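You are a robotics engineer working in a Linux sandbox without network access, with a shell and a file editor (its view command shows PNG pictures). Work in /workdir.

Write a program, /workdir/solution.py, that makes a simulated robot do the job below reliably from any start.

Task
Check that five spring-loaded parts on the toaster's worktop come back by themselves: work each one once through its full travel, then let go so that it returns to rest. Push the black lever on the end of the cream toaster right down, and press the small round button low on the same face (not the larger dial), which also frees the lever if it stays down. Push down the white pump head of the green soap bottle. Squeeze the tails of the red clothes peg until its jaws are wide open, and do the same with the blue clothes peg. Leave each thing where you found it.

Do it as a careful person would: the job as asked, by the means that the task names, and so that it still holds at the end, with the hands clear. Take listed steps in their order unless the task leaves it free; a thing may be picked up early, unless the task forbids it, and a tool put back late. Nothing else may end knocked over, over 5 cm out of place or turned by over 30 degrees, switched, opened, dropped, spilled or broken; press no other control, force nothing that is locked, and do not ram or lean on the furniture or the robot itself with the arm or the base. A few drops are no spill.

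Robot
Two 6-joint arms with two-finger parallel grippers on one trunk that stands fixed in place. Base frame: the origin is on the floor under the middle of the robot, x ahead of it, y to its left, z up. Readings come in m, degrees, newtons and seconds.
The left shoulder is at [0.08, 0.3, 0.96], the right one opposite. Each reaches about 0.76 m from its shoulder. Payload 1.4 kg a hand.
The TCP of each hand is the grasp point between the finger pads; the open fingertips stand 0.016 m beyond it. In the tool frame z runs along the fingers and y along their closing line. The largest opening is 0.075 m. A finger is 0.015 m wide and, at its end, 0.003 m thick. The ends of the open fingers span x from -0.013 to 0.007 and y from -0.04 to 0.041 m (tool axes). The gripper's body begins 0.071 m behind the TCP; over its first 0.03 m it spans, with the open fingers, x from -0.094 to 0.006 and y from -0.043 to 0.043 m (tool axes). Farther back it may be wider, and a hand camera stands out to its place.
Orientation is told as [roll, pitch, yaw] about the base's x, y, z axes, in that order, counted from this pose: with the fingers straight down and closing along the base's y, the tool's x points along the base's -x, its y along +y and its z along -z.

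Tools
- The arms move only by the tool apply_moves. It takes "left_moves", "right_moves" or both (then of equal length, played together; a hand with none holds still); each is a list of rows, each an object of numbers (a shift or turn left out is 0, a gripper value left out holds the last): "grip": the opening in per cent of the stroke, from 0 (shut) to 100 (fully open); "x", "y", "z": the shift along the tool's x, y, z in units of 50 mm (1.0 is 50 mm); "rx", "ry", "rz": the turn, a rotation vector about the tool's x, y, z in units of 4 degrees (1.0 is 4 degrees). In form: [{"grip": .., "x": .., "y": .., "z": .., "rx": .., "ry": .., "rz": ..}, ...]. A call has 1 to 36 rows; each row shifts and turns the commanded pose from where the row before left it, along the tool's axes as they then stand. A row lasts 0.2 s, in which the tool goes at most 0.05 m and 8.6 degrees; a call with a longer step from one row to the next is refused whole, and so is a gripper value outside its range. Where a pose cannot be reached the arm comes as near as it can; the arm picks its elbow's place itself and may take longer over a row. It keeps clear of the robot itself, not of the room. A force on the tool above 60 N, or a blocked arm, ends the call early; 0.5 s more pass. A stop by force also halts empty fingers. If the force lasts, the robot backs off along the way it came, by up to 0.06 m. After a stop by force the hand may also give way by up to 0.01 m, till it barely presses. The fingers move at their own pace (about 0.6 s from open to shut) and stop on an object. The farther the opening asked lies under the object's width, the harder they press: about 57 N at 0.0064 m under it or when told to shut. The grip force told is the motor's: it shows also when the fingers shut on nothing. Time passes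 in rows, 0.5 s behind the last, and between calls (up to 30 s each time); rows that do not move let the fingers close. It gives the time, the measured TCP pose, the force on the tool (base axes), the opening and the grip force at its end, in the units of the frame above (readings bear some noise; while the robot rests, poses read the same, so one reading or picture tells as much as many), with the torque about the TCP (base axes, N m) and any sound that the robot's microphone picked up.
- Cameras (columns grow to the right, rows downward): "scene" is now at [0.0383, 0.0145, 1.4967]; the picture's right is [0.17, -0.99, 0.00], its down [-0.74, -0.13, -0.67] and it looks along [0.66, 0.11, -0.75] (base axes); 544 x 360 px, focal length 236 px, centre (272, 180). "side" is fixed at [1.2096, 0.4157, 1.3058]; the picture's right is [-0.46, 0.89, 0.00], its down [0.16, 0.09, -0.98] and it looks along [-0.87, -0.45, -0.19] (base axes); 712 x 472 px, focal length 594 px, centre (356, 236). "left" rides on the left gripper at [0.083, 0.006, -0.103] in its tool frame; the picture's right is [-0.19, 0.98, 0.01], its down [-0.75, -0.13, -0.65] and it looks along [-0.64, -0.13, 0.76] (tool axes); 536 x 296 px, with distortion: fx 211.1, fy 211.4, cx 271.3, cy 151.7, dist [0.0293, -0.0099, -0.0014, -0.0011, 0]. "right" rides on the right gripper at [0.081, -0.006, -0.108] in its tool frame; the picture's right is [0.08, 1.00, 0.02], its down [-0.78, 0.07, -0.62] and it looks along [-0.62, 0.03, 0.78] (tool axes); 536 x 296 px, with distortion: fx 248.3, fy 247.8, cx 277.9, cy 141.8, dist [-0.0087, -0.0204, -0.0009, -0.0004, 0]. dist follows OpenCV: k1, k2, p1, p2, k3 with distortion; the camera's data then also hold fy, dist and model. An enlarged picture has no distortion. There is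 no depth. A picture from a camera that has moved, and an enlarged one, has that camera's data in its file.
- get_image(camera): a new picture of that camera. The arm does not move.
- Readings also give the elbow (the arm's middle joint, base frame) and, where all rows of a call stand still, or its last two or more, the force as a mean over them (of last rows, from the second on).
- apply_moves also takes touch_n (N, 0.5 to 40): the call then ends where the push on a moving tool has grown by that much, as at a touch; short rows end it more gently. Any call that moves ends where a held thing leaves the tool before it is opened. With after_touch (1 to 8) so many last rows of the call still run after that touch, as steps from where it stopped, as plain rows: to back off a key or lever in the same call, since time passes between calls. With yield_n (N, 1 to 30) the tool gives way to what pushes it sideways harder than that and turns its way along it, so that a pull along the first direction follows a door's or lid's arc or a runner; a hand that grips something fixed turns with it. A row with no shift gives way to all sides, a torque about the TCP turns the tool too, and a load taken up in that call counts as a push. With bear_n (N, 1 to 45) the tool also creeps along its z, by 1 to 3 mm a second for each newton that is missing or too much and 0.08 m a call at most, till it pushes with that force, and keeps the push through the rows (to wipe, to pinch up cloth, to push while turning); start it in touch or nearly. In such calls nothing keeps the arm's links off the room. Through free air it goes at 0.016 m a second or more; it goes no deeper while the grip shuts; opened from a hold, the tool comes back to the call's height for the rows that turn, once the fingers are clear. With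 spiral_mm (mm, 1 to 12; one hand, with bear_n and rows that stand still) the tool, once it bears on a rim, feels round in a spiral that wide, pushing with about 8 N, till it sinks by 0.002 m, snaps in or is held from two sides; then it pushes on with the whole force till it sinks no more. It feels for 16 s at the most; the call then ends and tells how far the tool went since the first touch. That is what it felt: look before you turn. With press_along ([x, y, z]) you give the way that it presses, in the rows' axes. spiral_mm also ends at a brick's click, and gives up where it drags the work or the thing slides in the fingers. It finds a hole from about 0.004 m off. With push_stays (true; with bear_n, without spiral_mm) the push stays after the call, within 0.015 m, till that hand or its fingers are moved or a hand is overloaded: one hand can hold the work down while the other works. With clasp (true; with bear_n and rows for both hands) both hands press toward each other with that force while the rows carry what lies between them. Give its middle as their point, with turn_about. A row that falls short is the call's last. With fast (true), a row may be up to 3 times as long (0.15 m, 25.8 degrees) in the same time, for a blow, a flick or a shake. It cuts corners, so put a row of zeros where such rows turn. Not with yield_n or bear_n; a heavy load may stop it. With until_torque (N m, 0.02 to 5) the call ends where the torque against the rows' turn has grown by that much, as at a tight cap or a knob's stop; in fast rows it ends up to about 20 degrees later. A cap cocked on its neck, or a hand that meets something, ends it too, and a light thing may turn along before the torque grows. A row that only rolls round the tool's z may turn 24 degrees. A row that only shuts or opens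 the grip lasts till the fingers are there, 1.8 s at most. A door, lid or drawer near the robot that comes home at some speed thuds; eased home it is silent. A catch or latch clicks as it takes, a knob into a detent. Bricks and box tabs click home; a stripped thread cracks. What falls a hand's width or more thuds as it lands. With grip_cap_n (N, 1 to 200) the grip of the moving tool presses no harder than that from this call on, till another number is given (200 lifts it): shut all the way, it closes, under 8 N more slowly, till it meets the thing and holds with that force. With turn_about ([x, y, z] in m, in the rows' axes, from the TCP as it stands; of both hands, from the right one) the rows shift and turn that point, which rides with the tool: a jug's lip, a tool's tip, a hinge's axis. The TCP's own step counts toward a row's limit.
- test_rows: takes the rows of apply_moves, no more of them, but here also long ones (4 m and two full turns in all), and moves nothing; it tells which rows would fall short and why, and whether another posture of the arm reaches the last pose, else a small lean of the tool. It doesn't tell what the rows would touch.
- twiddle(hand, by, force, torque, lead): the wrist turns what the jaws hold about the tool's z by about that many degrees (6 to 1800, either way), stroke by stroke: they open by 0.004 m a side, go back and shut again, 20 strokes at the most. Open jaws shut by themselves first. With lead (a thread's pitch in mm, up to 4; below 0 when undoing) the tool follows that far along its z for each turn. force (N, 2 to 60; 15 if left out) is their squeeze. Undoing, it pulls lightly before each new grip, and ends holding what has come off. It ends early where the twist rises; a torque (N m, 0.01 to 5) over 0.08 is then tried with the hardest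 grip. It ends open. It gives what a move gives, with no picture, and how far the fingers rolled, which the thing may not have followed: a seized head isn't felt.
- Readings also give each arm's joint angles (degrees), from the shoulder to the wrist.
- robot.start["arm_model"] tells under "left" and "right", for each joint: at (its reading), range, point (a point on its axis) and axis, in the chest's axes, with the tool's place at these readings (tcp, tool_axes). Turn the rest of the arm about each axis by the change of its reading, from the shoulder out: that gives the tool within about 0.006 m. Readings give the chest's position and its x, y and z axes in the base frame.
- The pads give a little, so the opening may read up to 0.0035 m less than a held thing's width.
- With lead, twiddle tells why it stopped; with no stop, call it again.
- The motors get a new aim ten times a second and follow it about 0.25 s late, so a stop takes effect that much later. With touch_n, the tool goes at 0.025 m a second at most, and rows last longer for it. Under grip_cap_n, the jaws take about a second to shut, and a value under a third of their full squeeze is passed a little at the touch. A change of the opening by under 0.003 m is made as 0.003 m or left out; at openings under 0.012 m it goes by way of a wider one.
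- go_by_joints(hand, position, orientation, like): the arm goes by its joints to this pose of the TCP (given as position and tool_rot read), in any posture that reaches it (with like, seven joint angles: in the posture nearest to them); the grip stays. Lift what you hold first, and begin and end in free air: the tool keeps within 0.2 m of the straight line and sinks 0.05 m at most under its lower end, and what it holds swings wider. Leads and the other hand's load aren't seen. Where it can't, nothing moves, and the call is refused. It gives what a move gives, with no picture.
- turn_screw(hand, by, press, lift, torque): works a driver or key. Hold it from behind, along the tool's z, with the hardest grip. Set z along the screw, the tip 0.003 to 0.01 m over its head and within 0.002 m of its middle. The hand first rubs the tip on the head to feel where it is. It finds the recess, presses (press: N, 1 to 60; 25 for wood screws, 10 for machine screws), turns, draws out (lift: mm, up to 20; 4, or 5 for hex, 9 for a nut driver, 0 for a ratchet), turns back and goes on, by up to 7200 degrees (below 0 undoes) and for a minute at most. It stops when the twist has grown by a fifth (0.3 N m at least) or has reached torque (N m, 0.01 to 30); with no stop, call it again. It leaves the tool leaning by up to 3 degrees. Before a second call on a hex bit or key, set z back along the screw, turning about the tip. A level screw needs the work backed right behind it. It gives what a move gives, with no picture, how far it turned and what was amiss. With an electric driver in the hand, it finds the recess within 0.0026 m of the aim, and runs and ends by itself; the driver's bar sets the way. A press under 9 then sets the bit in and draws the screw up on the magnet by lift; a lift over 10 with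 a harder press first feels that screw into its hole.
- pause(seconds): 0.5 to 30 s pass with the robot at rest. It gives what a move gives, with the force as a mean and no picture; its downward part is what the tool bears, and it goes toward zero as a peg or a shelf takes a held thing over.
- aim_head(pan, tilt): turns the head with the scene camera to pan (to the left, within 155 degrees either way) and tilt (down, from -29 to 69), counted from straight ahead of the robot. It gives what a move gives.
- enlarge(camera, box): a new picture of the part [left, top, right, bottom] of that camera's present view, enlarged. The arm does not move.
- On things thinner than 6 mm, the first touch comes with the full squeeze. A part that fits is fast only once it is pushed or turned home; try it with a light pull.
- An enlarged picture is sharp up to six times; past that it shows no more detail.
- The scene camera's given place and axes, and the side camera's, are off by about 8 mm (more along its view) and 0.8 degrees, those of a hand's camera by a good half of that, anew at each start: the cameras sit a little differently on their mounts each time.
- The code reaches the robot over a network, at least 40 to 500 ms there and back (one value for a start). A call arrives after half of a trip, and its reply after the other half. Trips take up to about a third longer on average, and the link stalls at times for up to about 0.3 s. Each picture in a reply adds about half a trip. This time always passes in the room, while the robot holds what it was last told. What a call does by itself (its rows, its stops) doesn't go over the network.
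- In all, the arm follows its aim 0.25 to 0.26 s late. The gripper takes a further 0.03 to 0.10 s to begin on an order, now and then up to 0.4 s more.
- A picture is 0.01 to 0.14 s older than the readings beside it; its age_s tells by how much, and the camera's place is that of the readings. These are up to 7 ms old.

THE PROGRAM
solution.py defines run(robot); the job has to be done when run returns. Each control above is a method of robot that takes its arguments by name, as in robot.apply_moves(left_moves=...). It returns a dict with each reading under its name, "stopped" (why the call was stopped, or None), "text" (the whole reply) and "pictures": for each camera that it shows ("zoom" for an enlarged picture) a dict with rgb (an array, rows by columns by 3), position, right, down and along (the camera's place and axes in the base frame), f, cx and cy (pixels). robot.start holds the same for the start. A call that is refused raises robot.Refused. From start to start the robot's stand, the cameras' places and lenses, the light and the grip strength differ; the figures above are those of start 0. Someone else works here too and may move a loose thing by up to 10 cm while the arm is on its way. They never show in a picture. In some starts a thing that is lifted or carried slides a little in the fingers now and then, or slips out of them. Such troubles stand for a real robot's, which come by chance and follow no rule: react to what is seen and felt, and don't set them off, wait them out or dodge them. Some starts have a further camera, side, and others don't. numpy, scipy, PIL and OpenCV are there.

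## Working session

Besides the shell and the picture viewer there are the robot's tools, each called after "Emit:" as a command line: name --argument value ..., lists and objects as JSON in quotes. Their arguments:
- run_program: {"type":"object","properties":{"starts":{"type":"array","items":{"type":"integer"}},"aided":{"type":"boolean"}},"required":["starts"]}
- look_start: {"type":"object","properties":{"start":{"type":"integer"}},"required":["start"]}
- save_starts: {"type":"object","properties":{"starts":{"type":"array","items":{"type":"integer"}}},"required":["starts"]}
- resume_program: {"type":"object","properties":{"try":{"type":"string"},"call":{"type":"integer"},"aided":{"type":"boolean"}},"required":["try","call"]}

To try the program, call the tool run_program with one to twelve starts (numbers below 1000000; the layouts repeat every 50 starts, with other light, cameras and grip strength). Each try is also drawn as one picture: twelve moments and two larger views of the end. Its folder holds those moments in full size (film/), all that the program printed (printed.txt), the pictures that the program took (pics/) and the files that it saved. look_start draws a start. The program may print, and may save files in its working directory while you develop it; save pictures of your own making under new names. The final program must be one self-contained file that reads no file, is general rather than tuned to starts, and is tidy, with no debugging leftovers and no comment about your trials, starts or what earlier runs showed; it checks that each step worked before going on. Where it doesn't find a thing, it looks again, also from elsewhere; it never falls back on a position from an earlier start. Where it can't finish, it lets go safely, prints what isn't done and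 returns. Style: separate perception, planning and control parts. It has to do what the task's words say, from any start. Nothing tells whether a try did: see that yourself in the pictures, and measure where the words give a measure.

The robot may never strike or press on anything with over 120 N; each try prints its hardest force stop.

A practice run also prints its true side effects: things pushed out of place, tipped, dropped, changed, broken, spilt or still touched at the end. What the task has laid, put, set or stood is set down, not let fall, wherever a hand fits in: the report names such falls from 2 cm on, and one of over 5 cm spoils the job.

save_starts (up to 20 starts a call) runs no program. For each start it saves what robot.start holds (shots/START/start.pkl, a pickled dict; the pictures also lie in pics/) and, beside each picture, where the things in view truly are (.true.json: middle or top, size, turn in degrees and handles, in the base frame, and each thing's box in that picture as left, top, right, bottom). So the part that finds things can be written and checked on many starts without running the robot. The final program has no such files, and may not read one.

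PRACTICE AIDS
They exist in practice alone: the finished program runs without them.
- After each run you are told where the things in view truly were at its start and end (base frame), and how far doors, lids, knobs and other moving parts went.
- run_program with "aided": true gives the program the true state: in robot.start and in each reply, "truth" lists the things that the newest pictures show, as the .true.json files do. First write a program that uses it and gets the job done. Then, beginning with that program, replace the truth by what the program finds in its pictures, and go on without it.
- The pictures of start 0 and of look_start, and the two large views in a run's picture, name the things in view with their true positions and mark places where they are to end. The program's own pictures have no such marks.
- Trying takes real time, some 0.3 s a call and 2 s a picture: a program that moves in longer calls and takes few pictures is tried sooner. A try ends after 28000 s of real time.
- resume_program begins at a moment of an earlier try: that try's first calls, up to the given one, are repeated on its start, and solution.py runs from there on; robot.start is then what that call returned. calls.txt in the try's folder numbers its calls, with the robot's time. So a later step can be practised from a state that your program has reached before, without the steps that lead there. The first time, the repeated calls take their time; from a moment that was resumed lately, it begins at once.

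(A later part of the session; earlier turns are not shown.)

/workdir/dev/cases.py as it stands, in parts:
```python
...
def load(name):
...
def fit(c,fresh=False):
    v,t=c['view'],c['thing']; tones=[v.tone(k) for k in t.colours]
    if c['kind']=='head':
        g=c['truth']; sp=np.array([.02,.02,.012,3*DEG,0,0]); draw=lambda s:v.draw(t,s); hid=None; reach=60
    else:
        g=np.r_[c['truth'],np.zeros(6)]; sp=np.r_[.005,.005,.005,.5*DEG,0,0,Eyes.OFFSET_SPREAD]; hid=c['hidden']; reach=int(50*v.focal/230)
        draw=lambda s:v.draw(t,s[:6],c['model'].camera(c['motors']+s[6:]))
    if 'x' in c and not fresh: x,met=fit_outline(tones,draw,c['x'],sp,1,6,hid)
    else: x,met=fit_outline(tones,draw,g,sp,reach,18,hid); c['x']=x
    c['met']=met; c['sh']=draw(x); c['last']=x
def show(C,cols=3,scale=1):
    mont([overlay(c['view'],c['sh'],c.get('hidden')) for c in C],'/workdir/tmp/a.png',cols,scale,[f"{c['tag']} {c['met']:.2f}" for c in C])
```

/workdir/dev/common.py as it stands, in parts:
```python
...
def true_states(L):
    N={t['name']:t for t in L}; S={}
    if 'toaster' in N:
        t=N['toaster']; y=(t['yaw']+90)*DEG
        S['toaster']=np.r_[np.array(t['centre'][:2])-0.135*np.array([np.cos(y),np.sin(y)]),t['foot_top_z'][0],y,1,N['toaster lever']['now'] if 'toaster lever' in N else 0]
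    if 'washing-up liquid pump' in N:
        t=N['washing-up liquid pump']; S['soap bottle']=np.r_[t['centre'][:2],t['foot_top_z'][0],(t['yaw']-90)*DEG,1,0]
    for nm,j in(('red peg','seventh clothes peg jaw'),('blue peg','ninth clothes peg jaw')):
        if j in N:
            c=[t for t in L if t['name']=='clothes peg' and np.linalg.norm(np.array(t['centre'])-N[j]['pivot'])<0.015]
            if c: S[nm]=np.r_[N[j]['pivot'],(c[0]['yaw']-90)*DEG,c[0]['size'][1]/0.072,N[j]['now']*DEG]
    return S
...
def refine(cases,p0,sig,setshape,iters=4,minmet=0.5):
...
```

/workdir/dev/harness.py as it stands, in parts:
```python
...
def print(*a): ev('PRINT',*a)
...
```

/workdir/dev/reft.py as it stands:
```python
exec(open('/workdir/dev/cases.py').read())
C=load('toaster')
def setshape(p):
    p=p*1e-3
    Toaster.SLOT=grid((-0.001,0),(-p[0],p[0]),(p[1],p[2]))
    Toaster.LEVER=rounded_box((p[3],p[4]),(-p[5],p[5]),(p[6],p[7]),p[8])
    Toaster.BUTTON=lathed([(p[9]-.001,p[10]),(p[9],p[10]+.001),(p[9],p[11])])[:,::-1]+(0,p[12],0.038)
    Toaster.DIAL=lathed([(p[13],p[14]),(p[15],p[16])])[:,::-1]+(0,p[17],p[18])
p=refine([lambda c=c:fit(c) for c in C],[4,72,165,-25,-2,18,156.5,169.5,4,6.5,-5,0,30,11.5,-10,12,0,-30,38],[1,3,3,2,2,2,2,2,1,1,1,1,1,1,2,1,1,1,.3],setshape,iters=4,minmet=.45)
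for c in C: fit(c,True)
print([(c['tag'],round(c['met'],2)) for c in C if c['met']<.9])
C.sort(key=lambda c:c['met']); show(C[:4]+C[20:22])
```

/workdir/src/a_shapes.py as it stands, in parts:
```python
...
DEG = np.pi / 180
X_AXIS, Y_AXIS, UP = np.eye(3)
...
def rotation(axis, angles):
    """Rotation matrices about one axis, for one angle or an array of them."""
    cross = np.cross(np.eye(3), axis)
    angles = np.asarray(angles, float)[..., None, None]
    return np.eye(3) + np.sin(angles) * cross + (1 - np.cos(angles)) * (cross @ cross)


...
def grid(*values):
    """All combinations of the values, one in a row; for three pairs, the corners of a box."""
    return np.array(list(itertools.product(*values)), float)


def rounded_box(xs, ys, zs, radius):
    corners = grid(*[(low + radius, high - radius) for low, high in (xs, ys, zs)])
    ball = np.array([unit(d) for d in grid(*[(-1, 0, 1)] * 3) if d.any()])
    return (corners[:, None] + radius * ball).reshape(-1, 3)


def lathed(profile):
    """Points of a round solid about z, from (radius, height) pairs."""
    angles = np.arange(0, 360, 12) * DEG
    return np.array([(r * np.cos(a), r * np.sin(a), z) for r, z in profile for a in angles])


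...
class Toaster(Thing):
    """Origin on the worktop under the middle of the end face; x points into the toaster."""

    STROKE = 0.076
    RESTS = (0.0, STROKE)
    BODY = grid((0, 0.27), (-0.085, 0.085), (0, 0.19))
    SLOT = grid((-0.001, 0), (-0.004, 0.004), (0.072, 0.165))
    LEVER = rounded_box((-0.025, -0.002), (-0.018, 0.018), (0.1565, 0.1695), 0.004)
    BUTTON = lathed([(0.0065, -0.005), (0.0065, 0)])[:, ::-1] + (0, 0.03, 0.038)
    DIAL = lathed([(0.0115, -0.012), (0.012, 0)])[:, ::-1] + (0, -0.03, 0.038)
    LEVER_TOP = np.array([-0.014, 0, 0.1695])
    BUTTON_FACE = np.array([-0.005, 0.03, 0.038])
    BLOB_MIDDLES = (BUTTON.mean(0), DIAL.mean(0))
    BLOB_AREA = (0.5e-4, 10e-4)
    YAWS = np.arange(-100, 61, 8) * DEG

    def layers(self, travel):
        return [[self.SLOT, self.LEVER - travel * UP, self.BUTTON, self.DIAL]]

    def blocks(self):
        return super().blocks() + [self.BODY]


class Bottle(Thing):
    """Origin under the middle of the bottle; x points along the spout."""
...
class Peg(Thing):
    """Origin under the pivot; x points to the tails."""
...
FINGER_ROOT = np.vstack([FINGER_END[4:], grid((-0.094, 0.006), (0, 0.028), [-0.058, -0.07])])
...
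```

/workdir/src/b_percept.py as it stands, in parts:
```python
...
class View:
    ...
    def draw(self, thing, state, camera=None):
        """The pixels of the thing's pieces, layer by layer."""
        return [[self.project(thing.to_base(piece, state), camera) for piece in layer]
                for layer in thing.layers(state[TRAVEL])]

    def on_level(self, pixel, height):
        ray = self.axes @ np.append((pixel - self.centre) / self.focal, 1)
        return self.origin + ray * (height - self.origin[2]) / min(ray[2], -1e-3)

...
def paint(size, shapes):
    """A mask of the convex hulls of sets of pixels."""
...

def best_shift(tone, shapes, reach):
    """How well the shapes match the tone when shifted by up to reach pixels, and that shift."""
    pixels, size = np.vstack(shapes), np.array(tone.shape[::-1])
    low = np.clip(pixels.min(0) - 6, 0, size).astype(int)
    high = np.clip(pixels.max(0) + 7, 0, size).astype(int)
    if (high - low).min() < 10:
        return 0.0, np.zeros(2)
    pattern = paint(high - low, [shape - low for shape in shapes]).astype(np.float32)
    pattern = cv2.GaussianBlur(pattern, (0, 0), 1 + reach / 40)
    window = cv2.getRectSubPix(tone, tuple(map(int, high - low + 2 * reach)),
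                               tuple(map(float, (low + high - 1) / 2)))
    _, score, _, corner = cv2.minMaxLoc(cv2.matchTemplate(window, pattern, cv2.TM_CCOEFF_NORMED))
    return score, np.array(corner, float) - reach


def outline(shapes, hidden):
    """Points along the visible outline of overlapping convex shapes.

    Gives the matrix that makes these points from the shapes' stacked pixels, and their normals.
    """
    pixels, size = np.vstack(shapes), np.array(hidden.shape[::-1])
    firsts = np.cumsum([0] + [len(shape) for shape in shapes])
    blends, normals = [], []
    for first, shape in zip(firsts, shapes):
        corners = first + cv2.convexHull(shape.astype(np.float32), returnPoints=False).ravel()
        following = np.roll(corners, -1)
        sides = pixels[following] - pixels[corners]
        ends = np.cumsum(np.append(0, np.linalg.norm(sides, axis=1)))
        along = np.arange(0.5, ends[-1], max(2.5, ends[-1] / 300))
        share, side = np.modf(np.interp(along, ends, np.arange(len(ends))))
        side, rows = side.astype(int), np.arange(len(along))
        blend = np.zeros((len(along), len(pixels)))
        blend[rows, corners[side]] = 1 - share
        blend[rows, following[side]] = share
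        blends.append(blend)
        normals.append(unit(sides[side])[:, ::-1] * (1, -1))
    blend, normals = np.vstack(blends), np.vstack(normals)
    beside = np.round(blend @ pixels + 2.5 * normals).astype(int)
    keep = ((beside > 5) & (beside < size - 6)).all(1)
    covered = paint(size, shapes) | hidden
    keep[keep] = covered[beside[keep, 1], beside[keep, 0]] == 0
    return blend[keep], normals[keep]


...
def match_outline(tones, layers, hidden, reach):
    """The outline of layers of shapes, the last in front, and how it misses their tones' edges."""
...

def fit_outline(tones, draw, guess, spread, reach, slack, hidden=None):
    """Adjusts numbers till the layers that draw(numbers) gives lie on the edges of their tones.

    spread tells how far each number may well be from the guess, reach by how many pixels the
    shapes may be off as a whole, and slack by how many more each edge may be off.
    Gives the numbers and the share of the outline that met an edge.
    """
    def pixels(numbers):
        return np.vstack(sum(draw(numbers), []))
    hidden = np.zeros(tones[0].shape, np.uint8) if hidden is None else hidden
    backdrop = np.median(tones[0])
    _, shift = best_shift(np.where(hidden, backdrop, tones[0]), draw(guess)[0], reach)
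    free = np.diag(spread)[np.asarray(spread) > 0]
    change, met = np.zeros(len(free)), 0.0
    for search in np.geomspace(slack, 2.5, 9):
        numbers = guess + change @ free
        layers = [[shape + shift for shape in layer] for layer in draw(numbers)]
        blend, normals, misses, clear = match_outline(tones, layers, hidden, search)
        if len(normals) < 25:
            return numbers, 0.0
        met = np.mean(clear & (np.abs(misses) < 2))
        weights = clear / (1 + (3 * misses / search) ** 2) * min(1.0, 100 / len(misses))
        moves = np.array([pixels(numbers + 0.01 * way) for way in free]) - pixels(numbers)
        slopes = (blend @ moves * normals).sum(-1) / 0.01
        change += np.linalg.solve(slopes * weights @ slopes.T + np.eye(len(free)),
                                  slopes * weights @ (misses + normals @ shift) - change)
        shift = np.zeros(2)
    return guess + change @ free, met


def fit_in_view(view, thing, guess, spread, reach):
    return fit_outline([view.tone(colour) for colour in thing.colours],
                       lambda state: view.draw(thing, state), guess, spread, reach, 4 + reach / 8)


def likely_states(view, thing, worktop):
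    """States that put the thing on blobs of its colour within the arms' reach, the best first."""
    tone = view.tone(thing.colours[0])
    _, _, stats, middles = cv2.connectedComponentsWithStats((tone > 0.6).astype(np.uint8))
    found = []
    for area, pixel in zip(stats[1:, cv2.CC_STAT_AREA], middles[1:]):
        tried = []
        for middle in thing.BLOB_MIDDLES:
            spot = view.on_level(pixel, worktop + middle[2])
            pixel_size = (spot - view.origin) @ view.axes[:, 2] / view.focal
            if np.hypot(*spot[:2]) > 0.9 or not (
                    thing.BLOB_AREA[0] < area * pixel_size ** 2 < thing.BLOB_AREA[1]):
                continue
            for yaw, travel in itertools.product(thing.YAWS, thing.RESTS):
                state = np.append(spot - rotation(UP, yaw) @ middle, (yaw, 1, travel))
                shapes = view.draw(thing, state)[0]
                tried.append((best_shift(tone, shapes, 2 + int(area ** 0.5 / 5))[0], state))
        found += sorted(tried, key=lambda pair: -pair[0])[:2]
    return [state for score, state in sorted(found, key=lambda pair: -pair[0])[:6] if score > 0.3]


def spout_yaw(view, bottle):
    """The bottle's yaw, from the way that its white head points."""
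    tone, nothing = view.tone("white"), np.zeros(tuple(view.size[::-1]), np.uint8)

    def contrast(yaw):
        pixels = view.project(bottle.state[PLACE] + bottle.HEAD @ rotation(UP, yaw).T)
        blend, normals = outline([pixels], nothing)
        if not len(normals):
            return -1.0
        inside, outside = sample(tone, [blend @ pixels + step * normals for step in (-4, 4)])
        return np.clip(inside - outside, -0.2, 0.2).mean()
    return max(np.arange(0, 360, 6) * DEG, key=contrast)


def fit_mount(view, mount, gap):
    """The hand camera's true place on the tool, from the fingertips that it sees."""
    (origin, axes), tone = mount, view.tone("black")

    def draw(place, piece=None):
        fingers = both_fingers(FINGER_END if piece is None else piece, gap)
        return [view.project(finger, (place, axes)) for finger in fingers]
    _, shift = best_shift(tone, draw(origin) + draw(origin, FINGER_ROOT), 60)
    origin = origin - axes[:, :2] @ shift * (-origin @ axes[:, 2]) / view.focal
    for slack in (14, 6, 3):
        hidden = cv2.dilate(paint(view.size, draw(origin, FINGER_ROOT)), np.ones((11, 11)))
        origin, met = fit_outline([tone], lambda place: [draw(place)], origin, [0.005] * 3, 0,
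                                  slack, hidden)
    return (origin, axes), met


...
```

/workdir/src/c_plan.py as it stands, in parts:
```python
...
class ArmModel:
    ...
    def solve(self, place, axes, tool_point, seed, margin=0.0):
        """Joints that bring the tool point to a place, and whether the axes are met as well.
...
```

View /workdir/tmp/a.png

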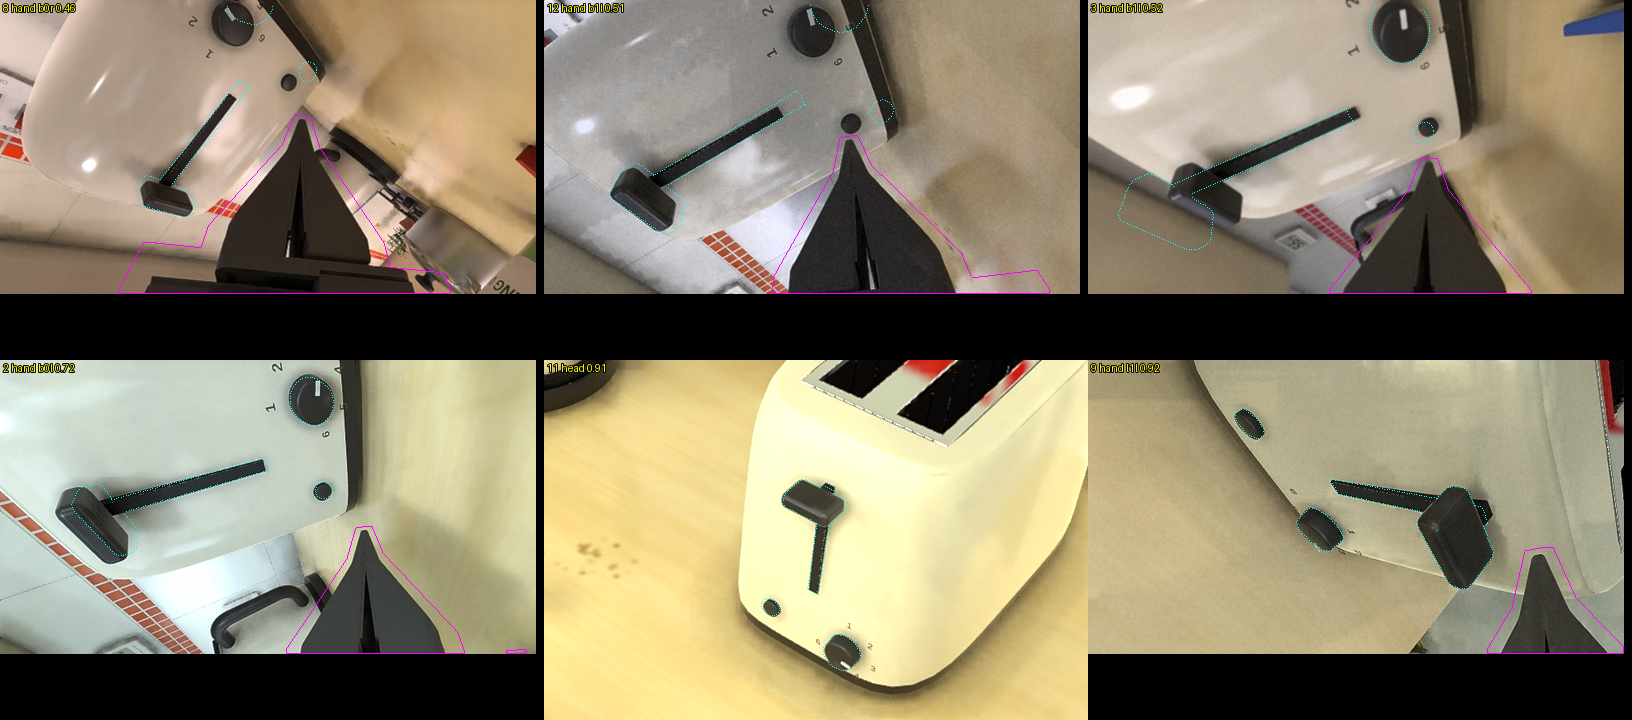

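```bash
cd /workdir && python3 - <<'E'
p='src/a_shapes.py'; s=open(p).read()
a=s.index('    SLOT = grid'); b=s.index('    BLOB_MIDDLES = (BUTTON')
s=s[:a]+'''    SLOT = grid((-0.001, 0), (-0.004, 0.004), (0.0723, 0.160))
    LEVER = rounded_box((-0.0247, -0.0036), (-0.0165, 0.0165), (0.1527, 0.163), 0.003)
    BUTTON = lathed([(0.0054, -0.004), (0.0064, -0.003), (0.0064, 0)])[:, ::-1] + (0, 0.03, 0.038)
    DIAL = lathed([(0.0111, -0.01), (0.0117, -0.001)])[:, ::-1] + (0, -0.03, 0.038)
    LEVER_TOP = np.array([-0.015, 0, 0.163])
    BUTTON_FACE = np.array([-0.004, 0.03, 0.038])
'''+s[b:]
open(p,'w').write(s)
p='src/b_percept.py'; s=open(p).read()
a=s.index('def best_shift'); b=s.index('def outline')
s=s[:a]+'''def best_shifts(tone, candidates, reach, grain=1):
    """For each set of shapes, the best contrast across its outline within reach pixels, and where.

    grain is the number of pixels by which the shapes may miss the edges and still count.
    """
    tone = cv2.resize(tone, None, fx=1 / grain, fy=1 / grain, interpolation=cv2.INTER_AREA)
    size, reach, found = np.array(tone.shape[::-1]), int(reach / grain), []
    for shapes in candidates:
        shapes = [(shape + 0.5) / grain - 0.5 for shape in shapes]
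        low = np.clip(np.vstack(shapes).min(0), -reach, size).astype(int) - 8
        high = np.clip(np.vstack(shapes).max(0), 0, size + reach).astype(int) + 9
        mask = paint(high - low, [shape - low for shape in shapes]).astype(np.float32)
        pattern = cv2.GaussianBlur(mask, (0, 0), 1) - cv2.GaussianBlur(mask, (0, 0), 3)
        window = cv2.getRectSubPix(tone, tuple(map(int, high - low + 2 * reach)),
                                   tuple(map(float, (low + high - 1) / 2)))
        _, score, _, corner = cv2.minMaxLoc(cv2.matchTemplate(window, pattern, cv2.TM_CCORR))
        found.append((score / ((pattern * mask).sum() + 1), grain * (np.array(corner) - reach)))
    return tuple(map(np.array, zip(*found)))


'''+s[b:]
a=s.index('def fit_outline'); b=s.index('def fit_in_view')
s=s[:a]+'''def fit_outline(tones, draw, guess, spread, reach, grain, hidden=None):
    """Adjusts numbers till the layers that draw(numbers) gives lie on the edges of their tones.

    spread tells how far each number may well be from the guess, and reach by how many pixels
    the shapes may be off. Gives the numbers and the share of the outline that met an edge.
    """
    hidden = np.zeros(tones[0].shape, np.uint8) if hidden is None else hidden
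    free = np.diag(spread)[np.asarray(spread) > 0]

    def pixels(change):
        return np.vstack(sum(draw(guess + change @ free), []))

    def settle(change, shift):
        for search in np.geomspace(3 + 4 * grain, 2.5, 9):
            layers = [[shape + shift for shape in layer] for layer in draw(guess + change @ free)]
            blend, normals, misses, clear = match_outline(tones, layers, hidden, search)
            if len(normals) < 25:
                return guess, 0.0
            weights = clear / (1 + (3 * misses / search) ** 2) * min(1.0, 100 / len(misses))
            moves = np.array([pixels(change + 0.01 * way) for way in np.eye(len(free))])
            slopes = (blend @ (moves - pixels(change)) * normals).sum(-1) / 0.01
            change = change + np.linalg.solve(slopes * weights @ slopes.T + np.eye(len(free)),
                                              slopes * weights @ (misses + normals @ shift) - change)
            shift = np.zeros(2)
        return guess + change @ free, np.mean(clear & (np.abs(misses) < 2))

    changes = np.random.default_rng(0).normal(size=(20 * grain, len(free)))
    changes[0] = 0
    visible = np.where(hidden, np.median(tones[0]), tones[0])
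    scores, shifts = best_shifts(visible, [draw(numbers)[0] for numbers in guess + changes @ free],
                                 reach, grain)
    return max((settle(changes[i], shifts[i]) for i in np.argsort(-scores)[:grain]),
               key=lambda fit: fit[1])


'''+s[b:]
s=s.replace("guess, spread, reach, 4 + reach / 8)","guess, spread, reach, 1 + reach // 20)")
a=s.index('        tried = []'); b=s.index('def spout_yaw')
s=s[:a]+'''        spots = [view.on_level(pixel, worktop + middle[2]) for middle in thing.BLOB_MIDDLES]
        pixel_size = (spots[0] - view.origin) @ view.axes[:, 2] / view.focal
        if np.hypot(*spots[0][:2]) > 0.9 or not (
                thing.BLOB_AREA[0] < area * pixel_size ** 2 < thing.BLOB_AREA[1]):
            continue
        states = [np.append(spot - rotation(UP, yaw) @ middle, (yaw, 1, travel))
                  for spot, middle in zip(spots, thing.BLOB_MIDDLES)
                  for yaw in thing.YAWS for travel in thing.RESTS]
        scores, _ = best_shifts(tone, [view.draw(thing, state)[0] for state in states],
                                2 + area ** 0.5 / 5)
        found += [(scores[i], states[i]) for i in np.argsort(-scores)[:2]]
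    return [state for score, state in sorted(found, key=lambda pair: -pair[0])[:6] if score > 0.2]


'''+s[b:]
a=s.index('    _, shift = best_shift(tone, draw(origin)'); b=s.index('    return (origin, axes), met')
s=s[:a]+'''    _, shifts = best_shifts(tone, [draw(origin) + draw(origin, FINGER_ROOT)], 60, 3)
    origin = origin - axes[:, :2] @ shifts[0] * (-origin @ axes[:, 2]) / view.focal
    for grain in (3, 1, 1):
        hidden = cv2.dilate(paint(view.size, draw(origin, FINGER_ROOT)), np.ones((11, 11)))
        origin, met = fit_outline([tone], lambda place: [draw(place)], origin, [0.005] * 3, 0,
                                  grain, hidden)
'''+s[b:]
open(p,'w').write(s)
p='dev/cases.py'; s=open(p).read()
s=s.replace("c['x'],sp,1,6,hid","c['x'],sp*.3,1,1,hid").replace("g,sp,reach,18,hid","g,sp,reach,4,hid").replace(".005,.005,.005,.5*DEG",".008,.008,.007,1*DEG")
open(p,'w').write(s)
p='dev/reft.py'; s=open(p).read()
s=s.replace("[4,72,165,-25,-2,18,156.5,169.5,4,6.5,-5,0,30,11.5,-10,12,0,-30,38],[1,3,3,2,2,2,2,2,1,1,1,1,1,1,2,1,1,1,.3]","[4,72.3,160,-24.7,-3.6,16.5,152.7,163,3,6.4,-4,0,30,11.1,-10,11.7,-1,-30,38],[1,1,1,1,1,1,1,.1,1,1,1,1,.02,1,1,1,1,.02,.02]").replace('iters=4,minmet=.45','iters=3,minmet=.7').replace("round(c['met'],2)","round(float(c['met']),2)").replace('C[:4]+C[20:22]','C[:3]')
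open(p,'w').write(s)
E
time python3 dev/reft.py
```

```text
0 50 / 50 med miss 0.37 met 0.93 [  4.   72.3 160.1 -24.8  -3.6  16.5 152.8 162.9   3.1   6.4  -4.1  -0.4  30.   11.1 -10.1  11.7  -1.2 -30.   38. ]
1 50 / 50 med miss 0.33 met 0.93 [  4.   72.3 160.3 -24.9  -3.7  16.5 152.8 162.9   3.1   6.3  -4.1  -0.4  30.   11.1 -10.2  11.7  -1.2 -30.   38. ]
2 50 / 50 med miss 0.33 met 0.93 [  4.   72.3 160.6 -24.9  -3.7  16.5 152.8 162.9   3.1   6.3  -4.2  -0.5  30.   11.1 -10.2  11.7  -1.2 -30.   38. ]
sd [0.  0.1 0.2 0.1 0.1 0.1 0.1 0.1 0.1 0.1 0.1 0.1 0.  0.  0.1 0.  0.1 0.  0. ]
[('0 hand l0r', 0.87), ('0 hand l1r', 0.84), ('3 hand l0r', 0.89), ('3 hand l1r', 0.87), ('3 hand b1l', 0.87), ('5 hand l0r', 0.86), ('5 hand l1r', 0.81), ('6 hand l0r', 0.87), ('6 hand l1r', 0.83), ('7 hand l1r', 0.86), ('8 hand l0r', 0.85), ('8 hand l1r', 0.83)]
real	0m34.354s
user	0m34.342s
sys	0m0.156s
```

View /workdir/tmp/a.png

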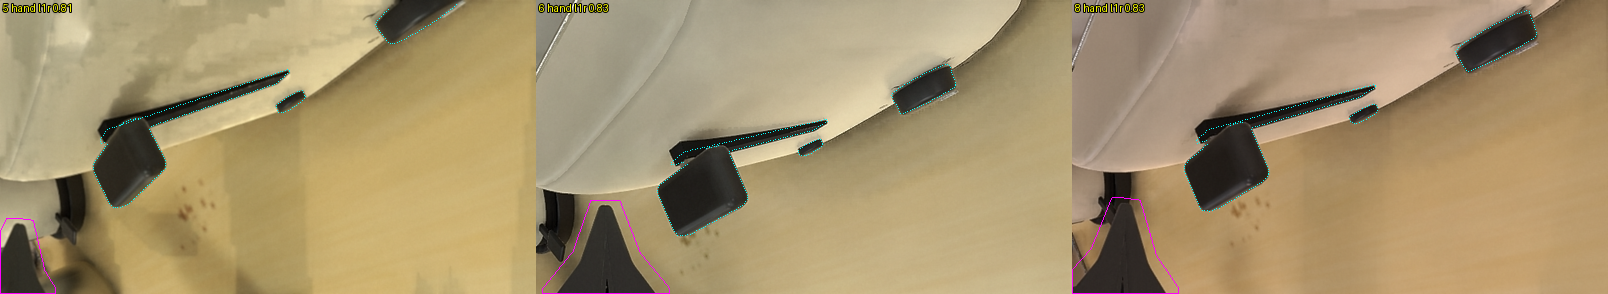

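```bash
cd /workdir && cat > dev/reft2.py <<'E'
exec(open('/workdir/dev/cases.py').read())
def rep(C,th=.9):
    for c in C: fit(c,True)
    print([(c['tag'],round(float(c['met']),2)) for c in C if c['met']<th]); C.sort(key=lambda c:c['met'])
C=load('toaster')
def setshape(p):
    p=p*1e-3
    Toaster.SLOT=np.vstack([grid((p[0],p[1]),(-p[3],p[3]),[p[4]]),grid((p[0],p[2]),(-p[3],p[3]),[p[5]])])
refine([lambda c=c:fit(c) for c in C],[-1,0,2,4,72.3,160],1,setshape,iters=2,minmet=.7); rep(C)
C=load('soap bottle')
def setshape(p):
    p=p*1e-3
    Bottle.BODY=lathed([(p[0],0),(p[1],.004),(.032,p[2]),(p[3],p[4]),(.013,p[5])])
    Bottle.COLLAR=lathed([(p[6],.12),(p[6],.135)])
    Bottle.HEAD=rounded_box((p[7],p[8]),(-p[9],p[9]),(p[10],p[11]),p[12])
refine([lambda c=c:fit(c) for c in C],[29,32,104,29,111,123,13,-13,49,11,158,170,4],[1,1,2,1,2,2,1,1,1,1,1,1,1],setshape,iters=4,minmet=.5); rep(C,.75)
show(C[:6])
for nm in('red peg','blue peg'):
    C=load(nm)
    def setshape(p):
        p=p*1e-3
        Peg.HALF=np.array([(x,y,z) for z in (0,p[5]) for x,y in [(-.034,0),(-.034,p[0]),(p[4],p[1]),(p[4],p[2]),(0,p[3])]])
    refine([lambda c=c:fit(c) for c in C],[4.1,9,6.8,1.3,38,10],[.5,.5,.5,.5,.01,.5],setshape,iters=2,minmet=.7); rep(C)
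E
time python3 dev/reft2.py
```

```text
0 50 / 50 med miss 0.37 met 0.96 [ -1.2  -0.5   3.4   3.6  72.4 159.9]
1 50 / 50 med miss 0.26 met 0.99 [ -1.2  -0.6   3.7   3.5  72.4 160. ]
sd [0.  0.1 0.1 0.  0.1 0.1]
[]
0 28 / 30 med miss 0.69 met 0.7 [ 29.3  31.7 105.8  30.1 111.1 124.8  13.2 -14.1  49.8  11.8 158.5 170.7   4.2]
1 29 / 30 med miss 0.37 met 0.74 [ 29.5  31.5 105.7  30.3 110.8 124.7  13.1 -13.9  49.8  11.9 158.7 170.7   4.1]
2 29 / 30 med miss 0.36 met 0.75 [ 29.8  31.4 105.5  30.3 110.5 124.5  13.  -13.9  49.9  12.  158.7 170.6   4.1]
3 29 / 30 med miss 0.34 met 0.75 [ 30.3  31.4 105.3  30.4 110.3 124.5  12.9 -13.9  49.9  12.  158.6 170.5   4.1]
sd [0.2 0.1 0.3 0.1 0.2 0.5 0.1 0.1 0.2 0.1 0.2 0.1 0.2]
[('0 hand p1l', 0.73), ('11 hand p1l', 0.74), ('12 hand p0l', 0.67), ('12 hand p1l', 0.65), ('2 hand p1l', 0.65), ('6 hand p1r', 0.74), ('8 hand p0l', 0.51), ('8 hand p1l', 0.63), ('9 head', 0.63), ('9 hand p0l', 0.49), ('9 hand p1l', 0.56)]
0 28 / 28 med miss 0.44 met 0.92 [ 3.9  8.9  6.4  1.1 38.   9.5]
1 28 / 28 med miss 0.34 met 0.92 [ 3.9  9.   6.3  1.  38.   9.5]
sd [0.  0.  0.  0.  0.  0.1]
[('0 hand r0l', 0.82), ('3 hand r0r', 0.89), ('3 hand r1r', 0.76), ('5 hand r1l', 0.8), ('8 hand r0r', 0.9), ('8 hand r1r', 0.75)]
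0 30 / 30 med miss 0.4 met 0.92 [ 4.   9.   6.7  1.2 38.   9.5]
1 30 / 30 med miss 0.37 met 0.92 [ 4.1  9.1  6.6  1.2 38.   9.5]
sd [0.  0.  0.  0.  0.  0.1]
[('0 hand u1r', 0.86), ('5 hand u0r', 0.83), ('5 hand u1r', 0.75), ('7 hand u0r', 0.8), ('7 hand u1r', 0.83)]
real	1m12.844s
user	1m12.753s
sys	0m0.236s
```

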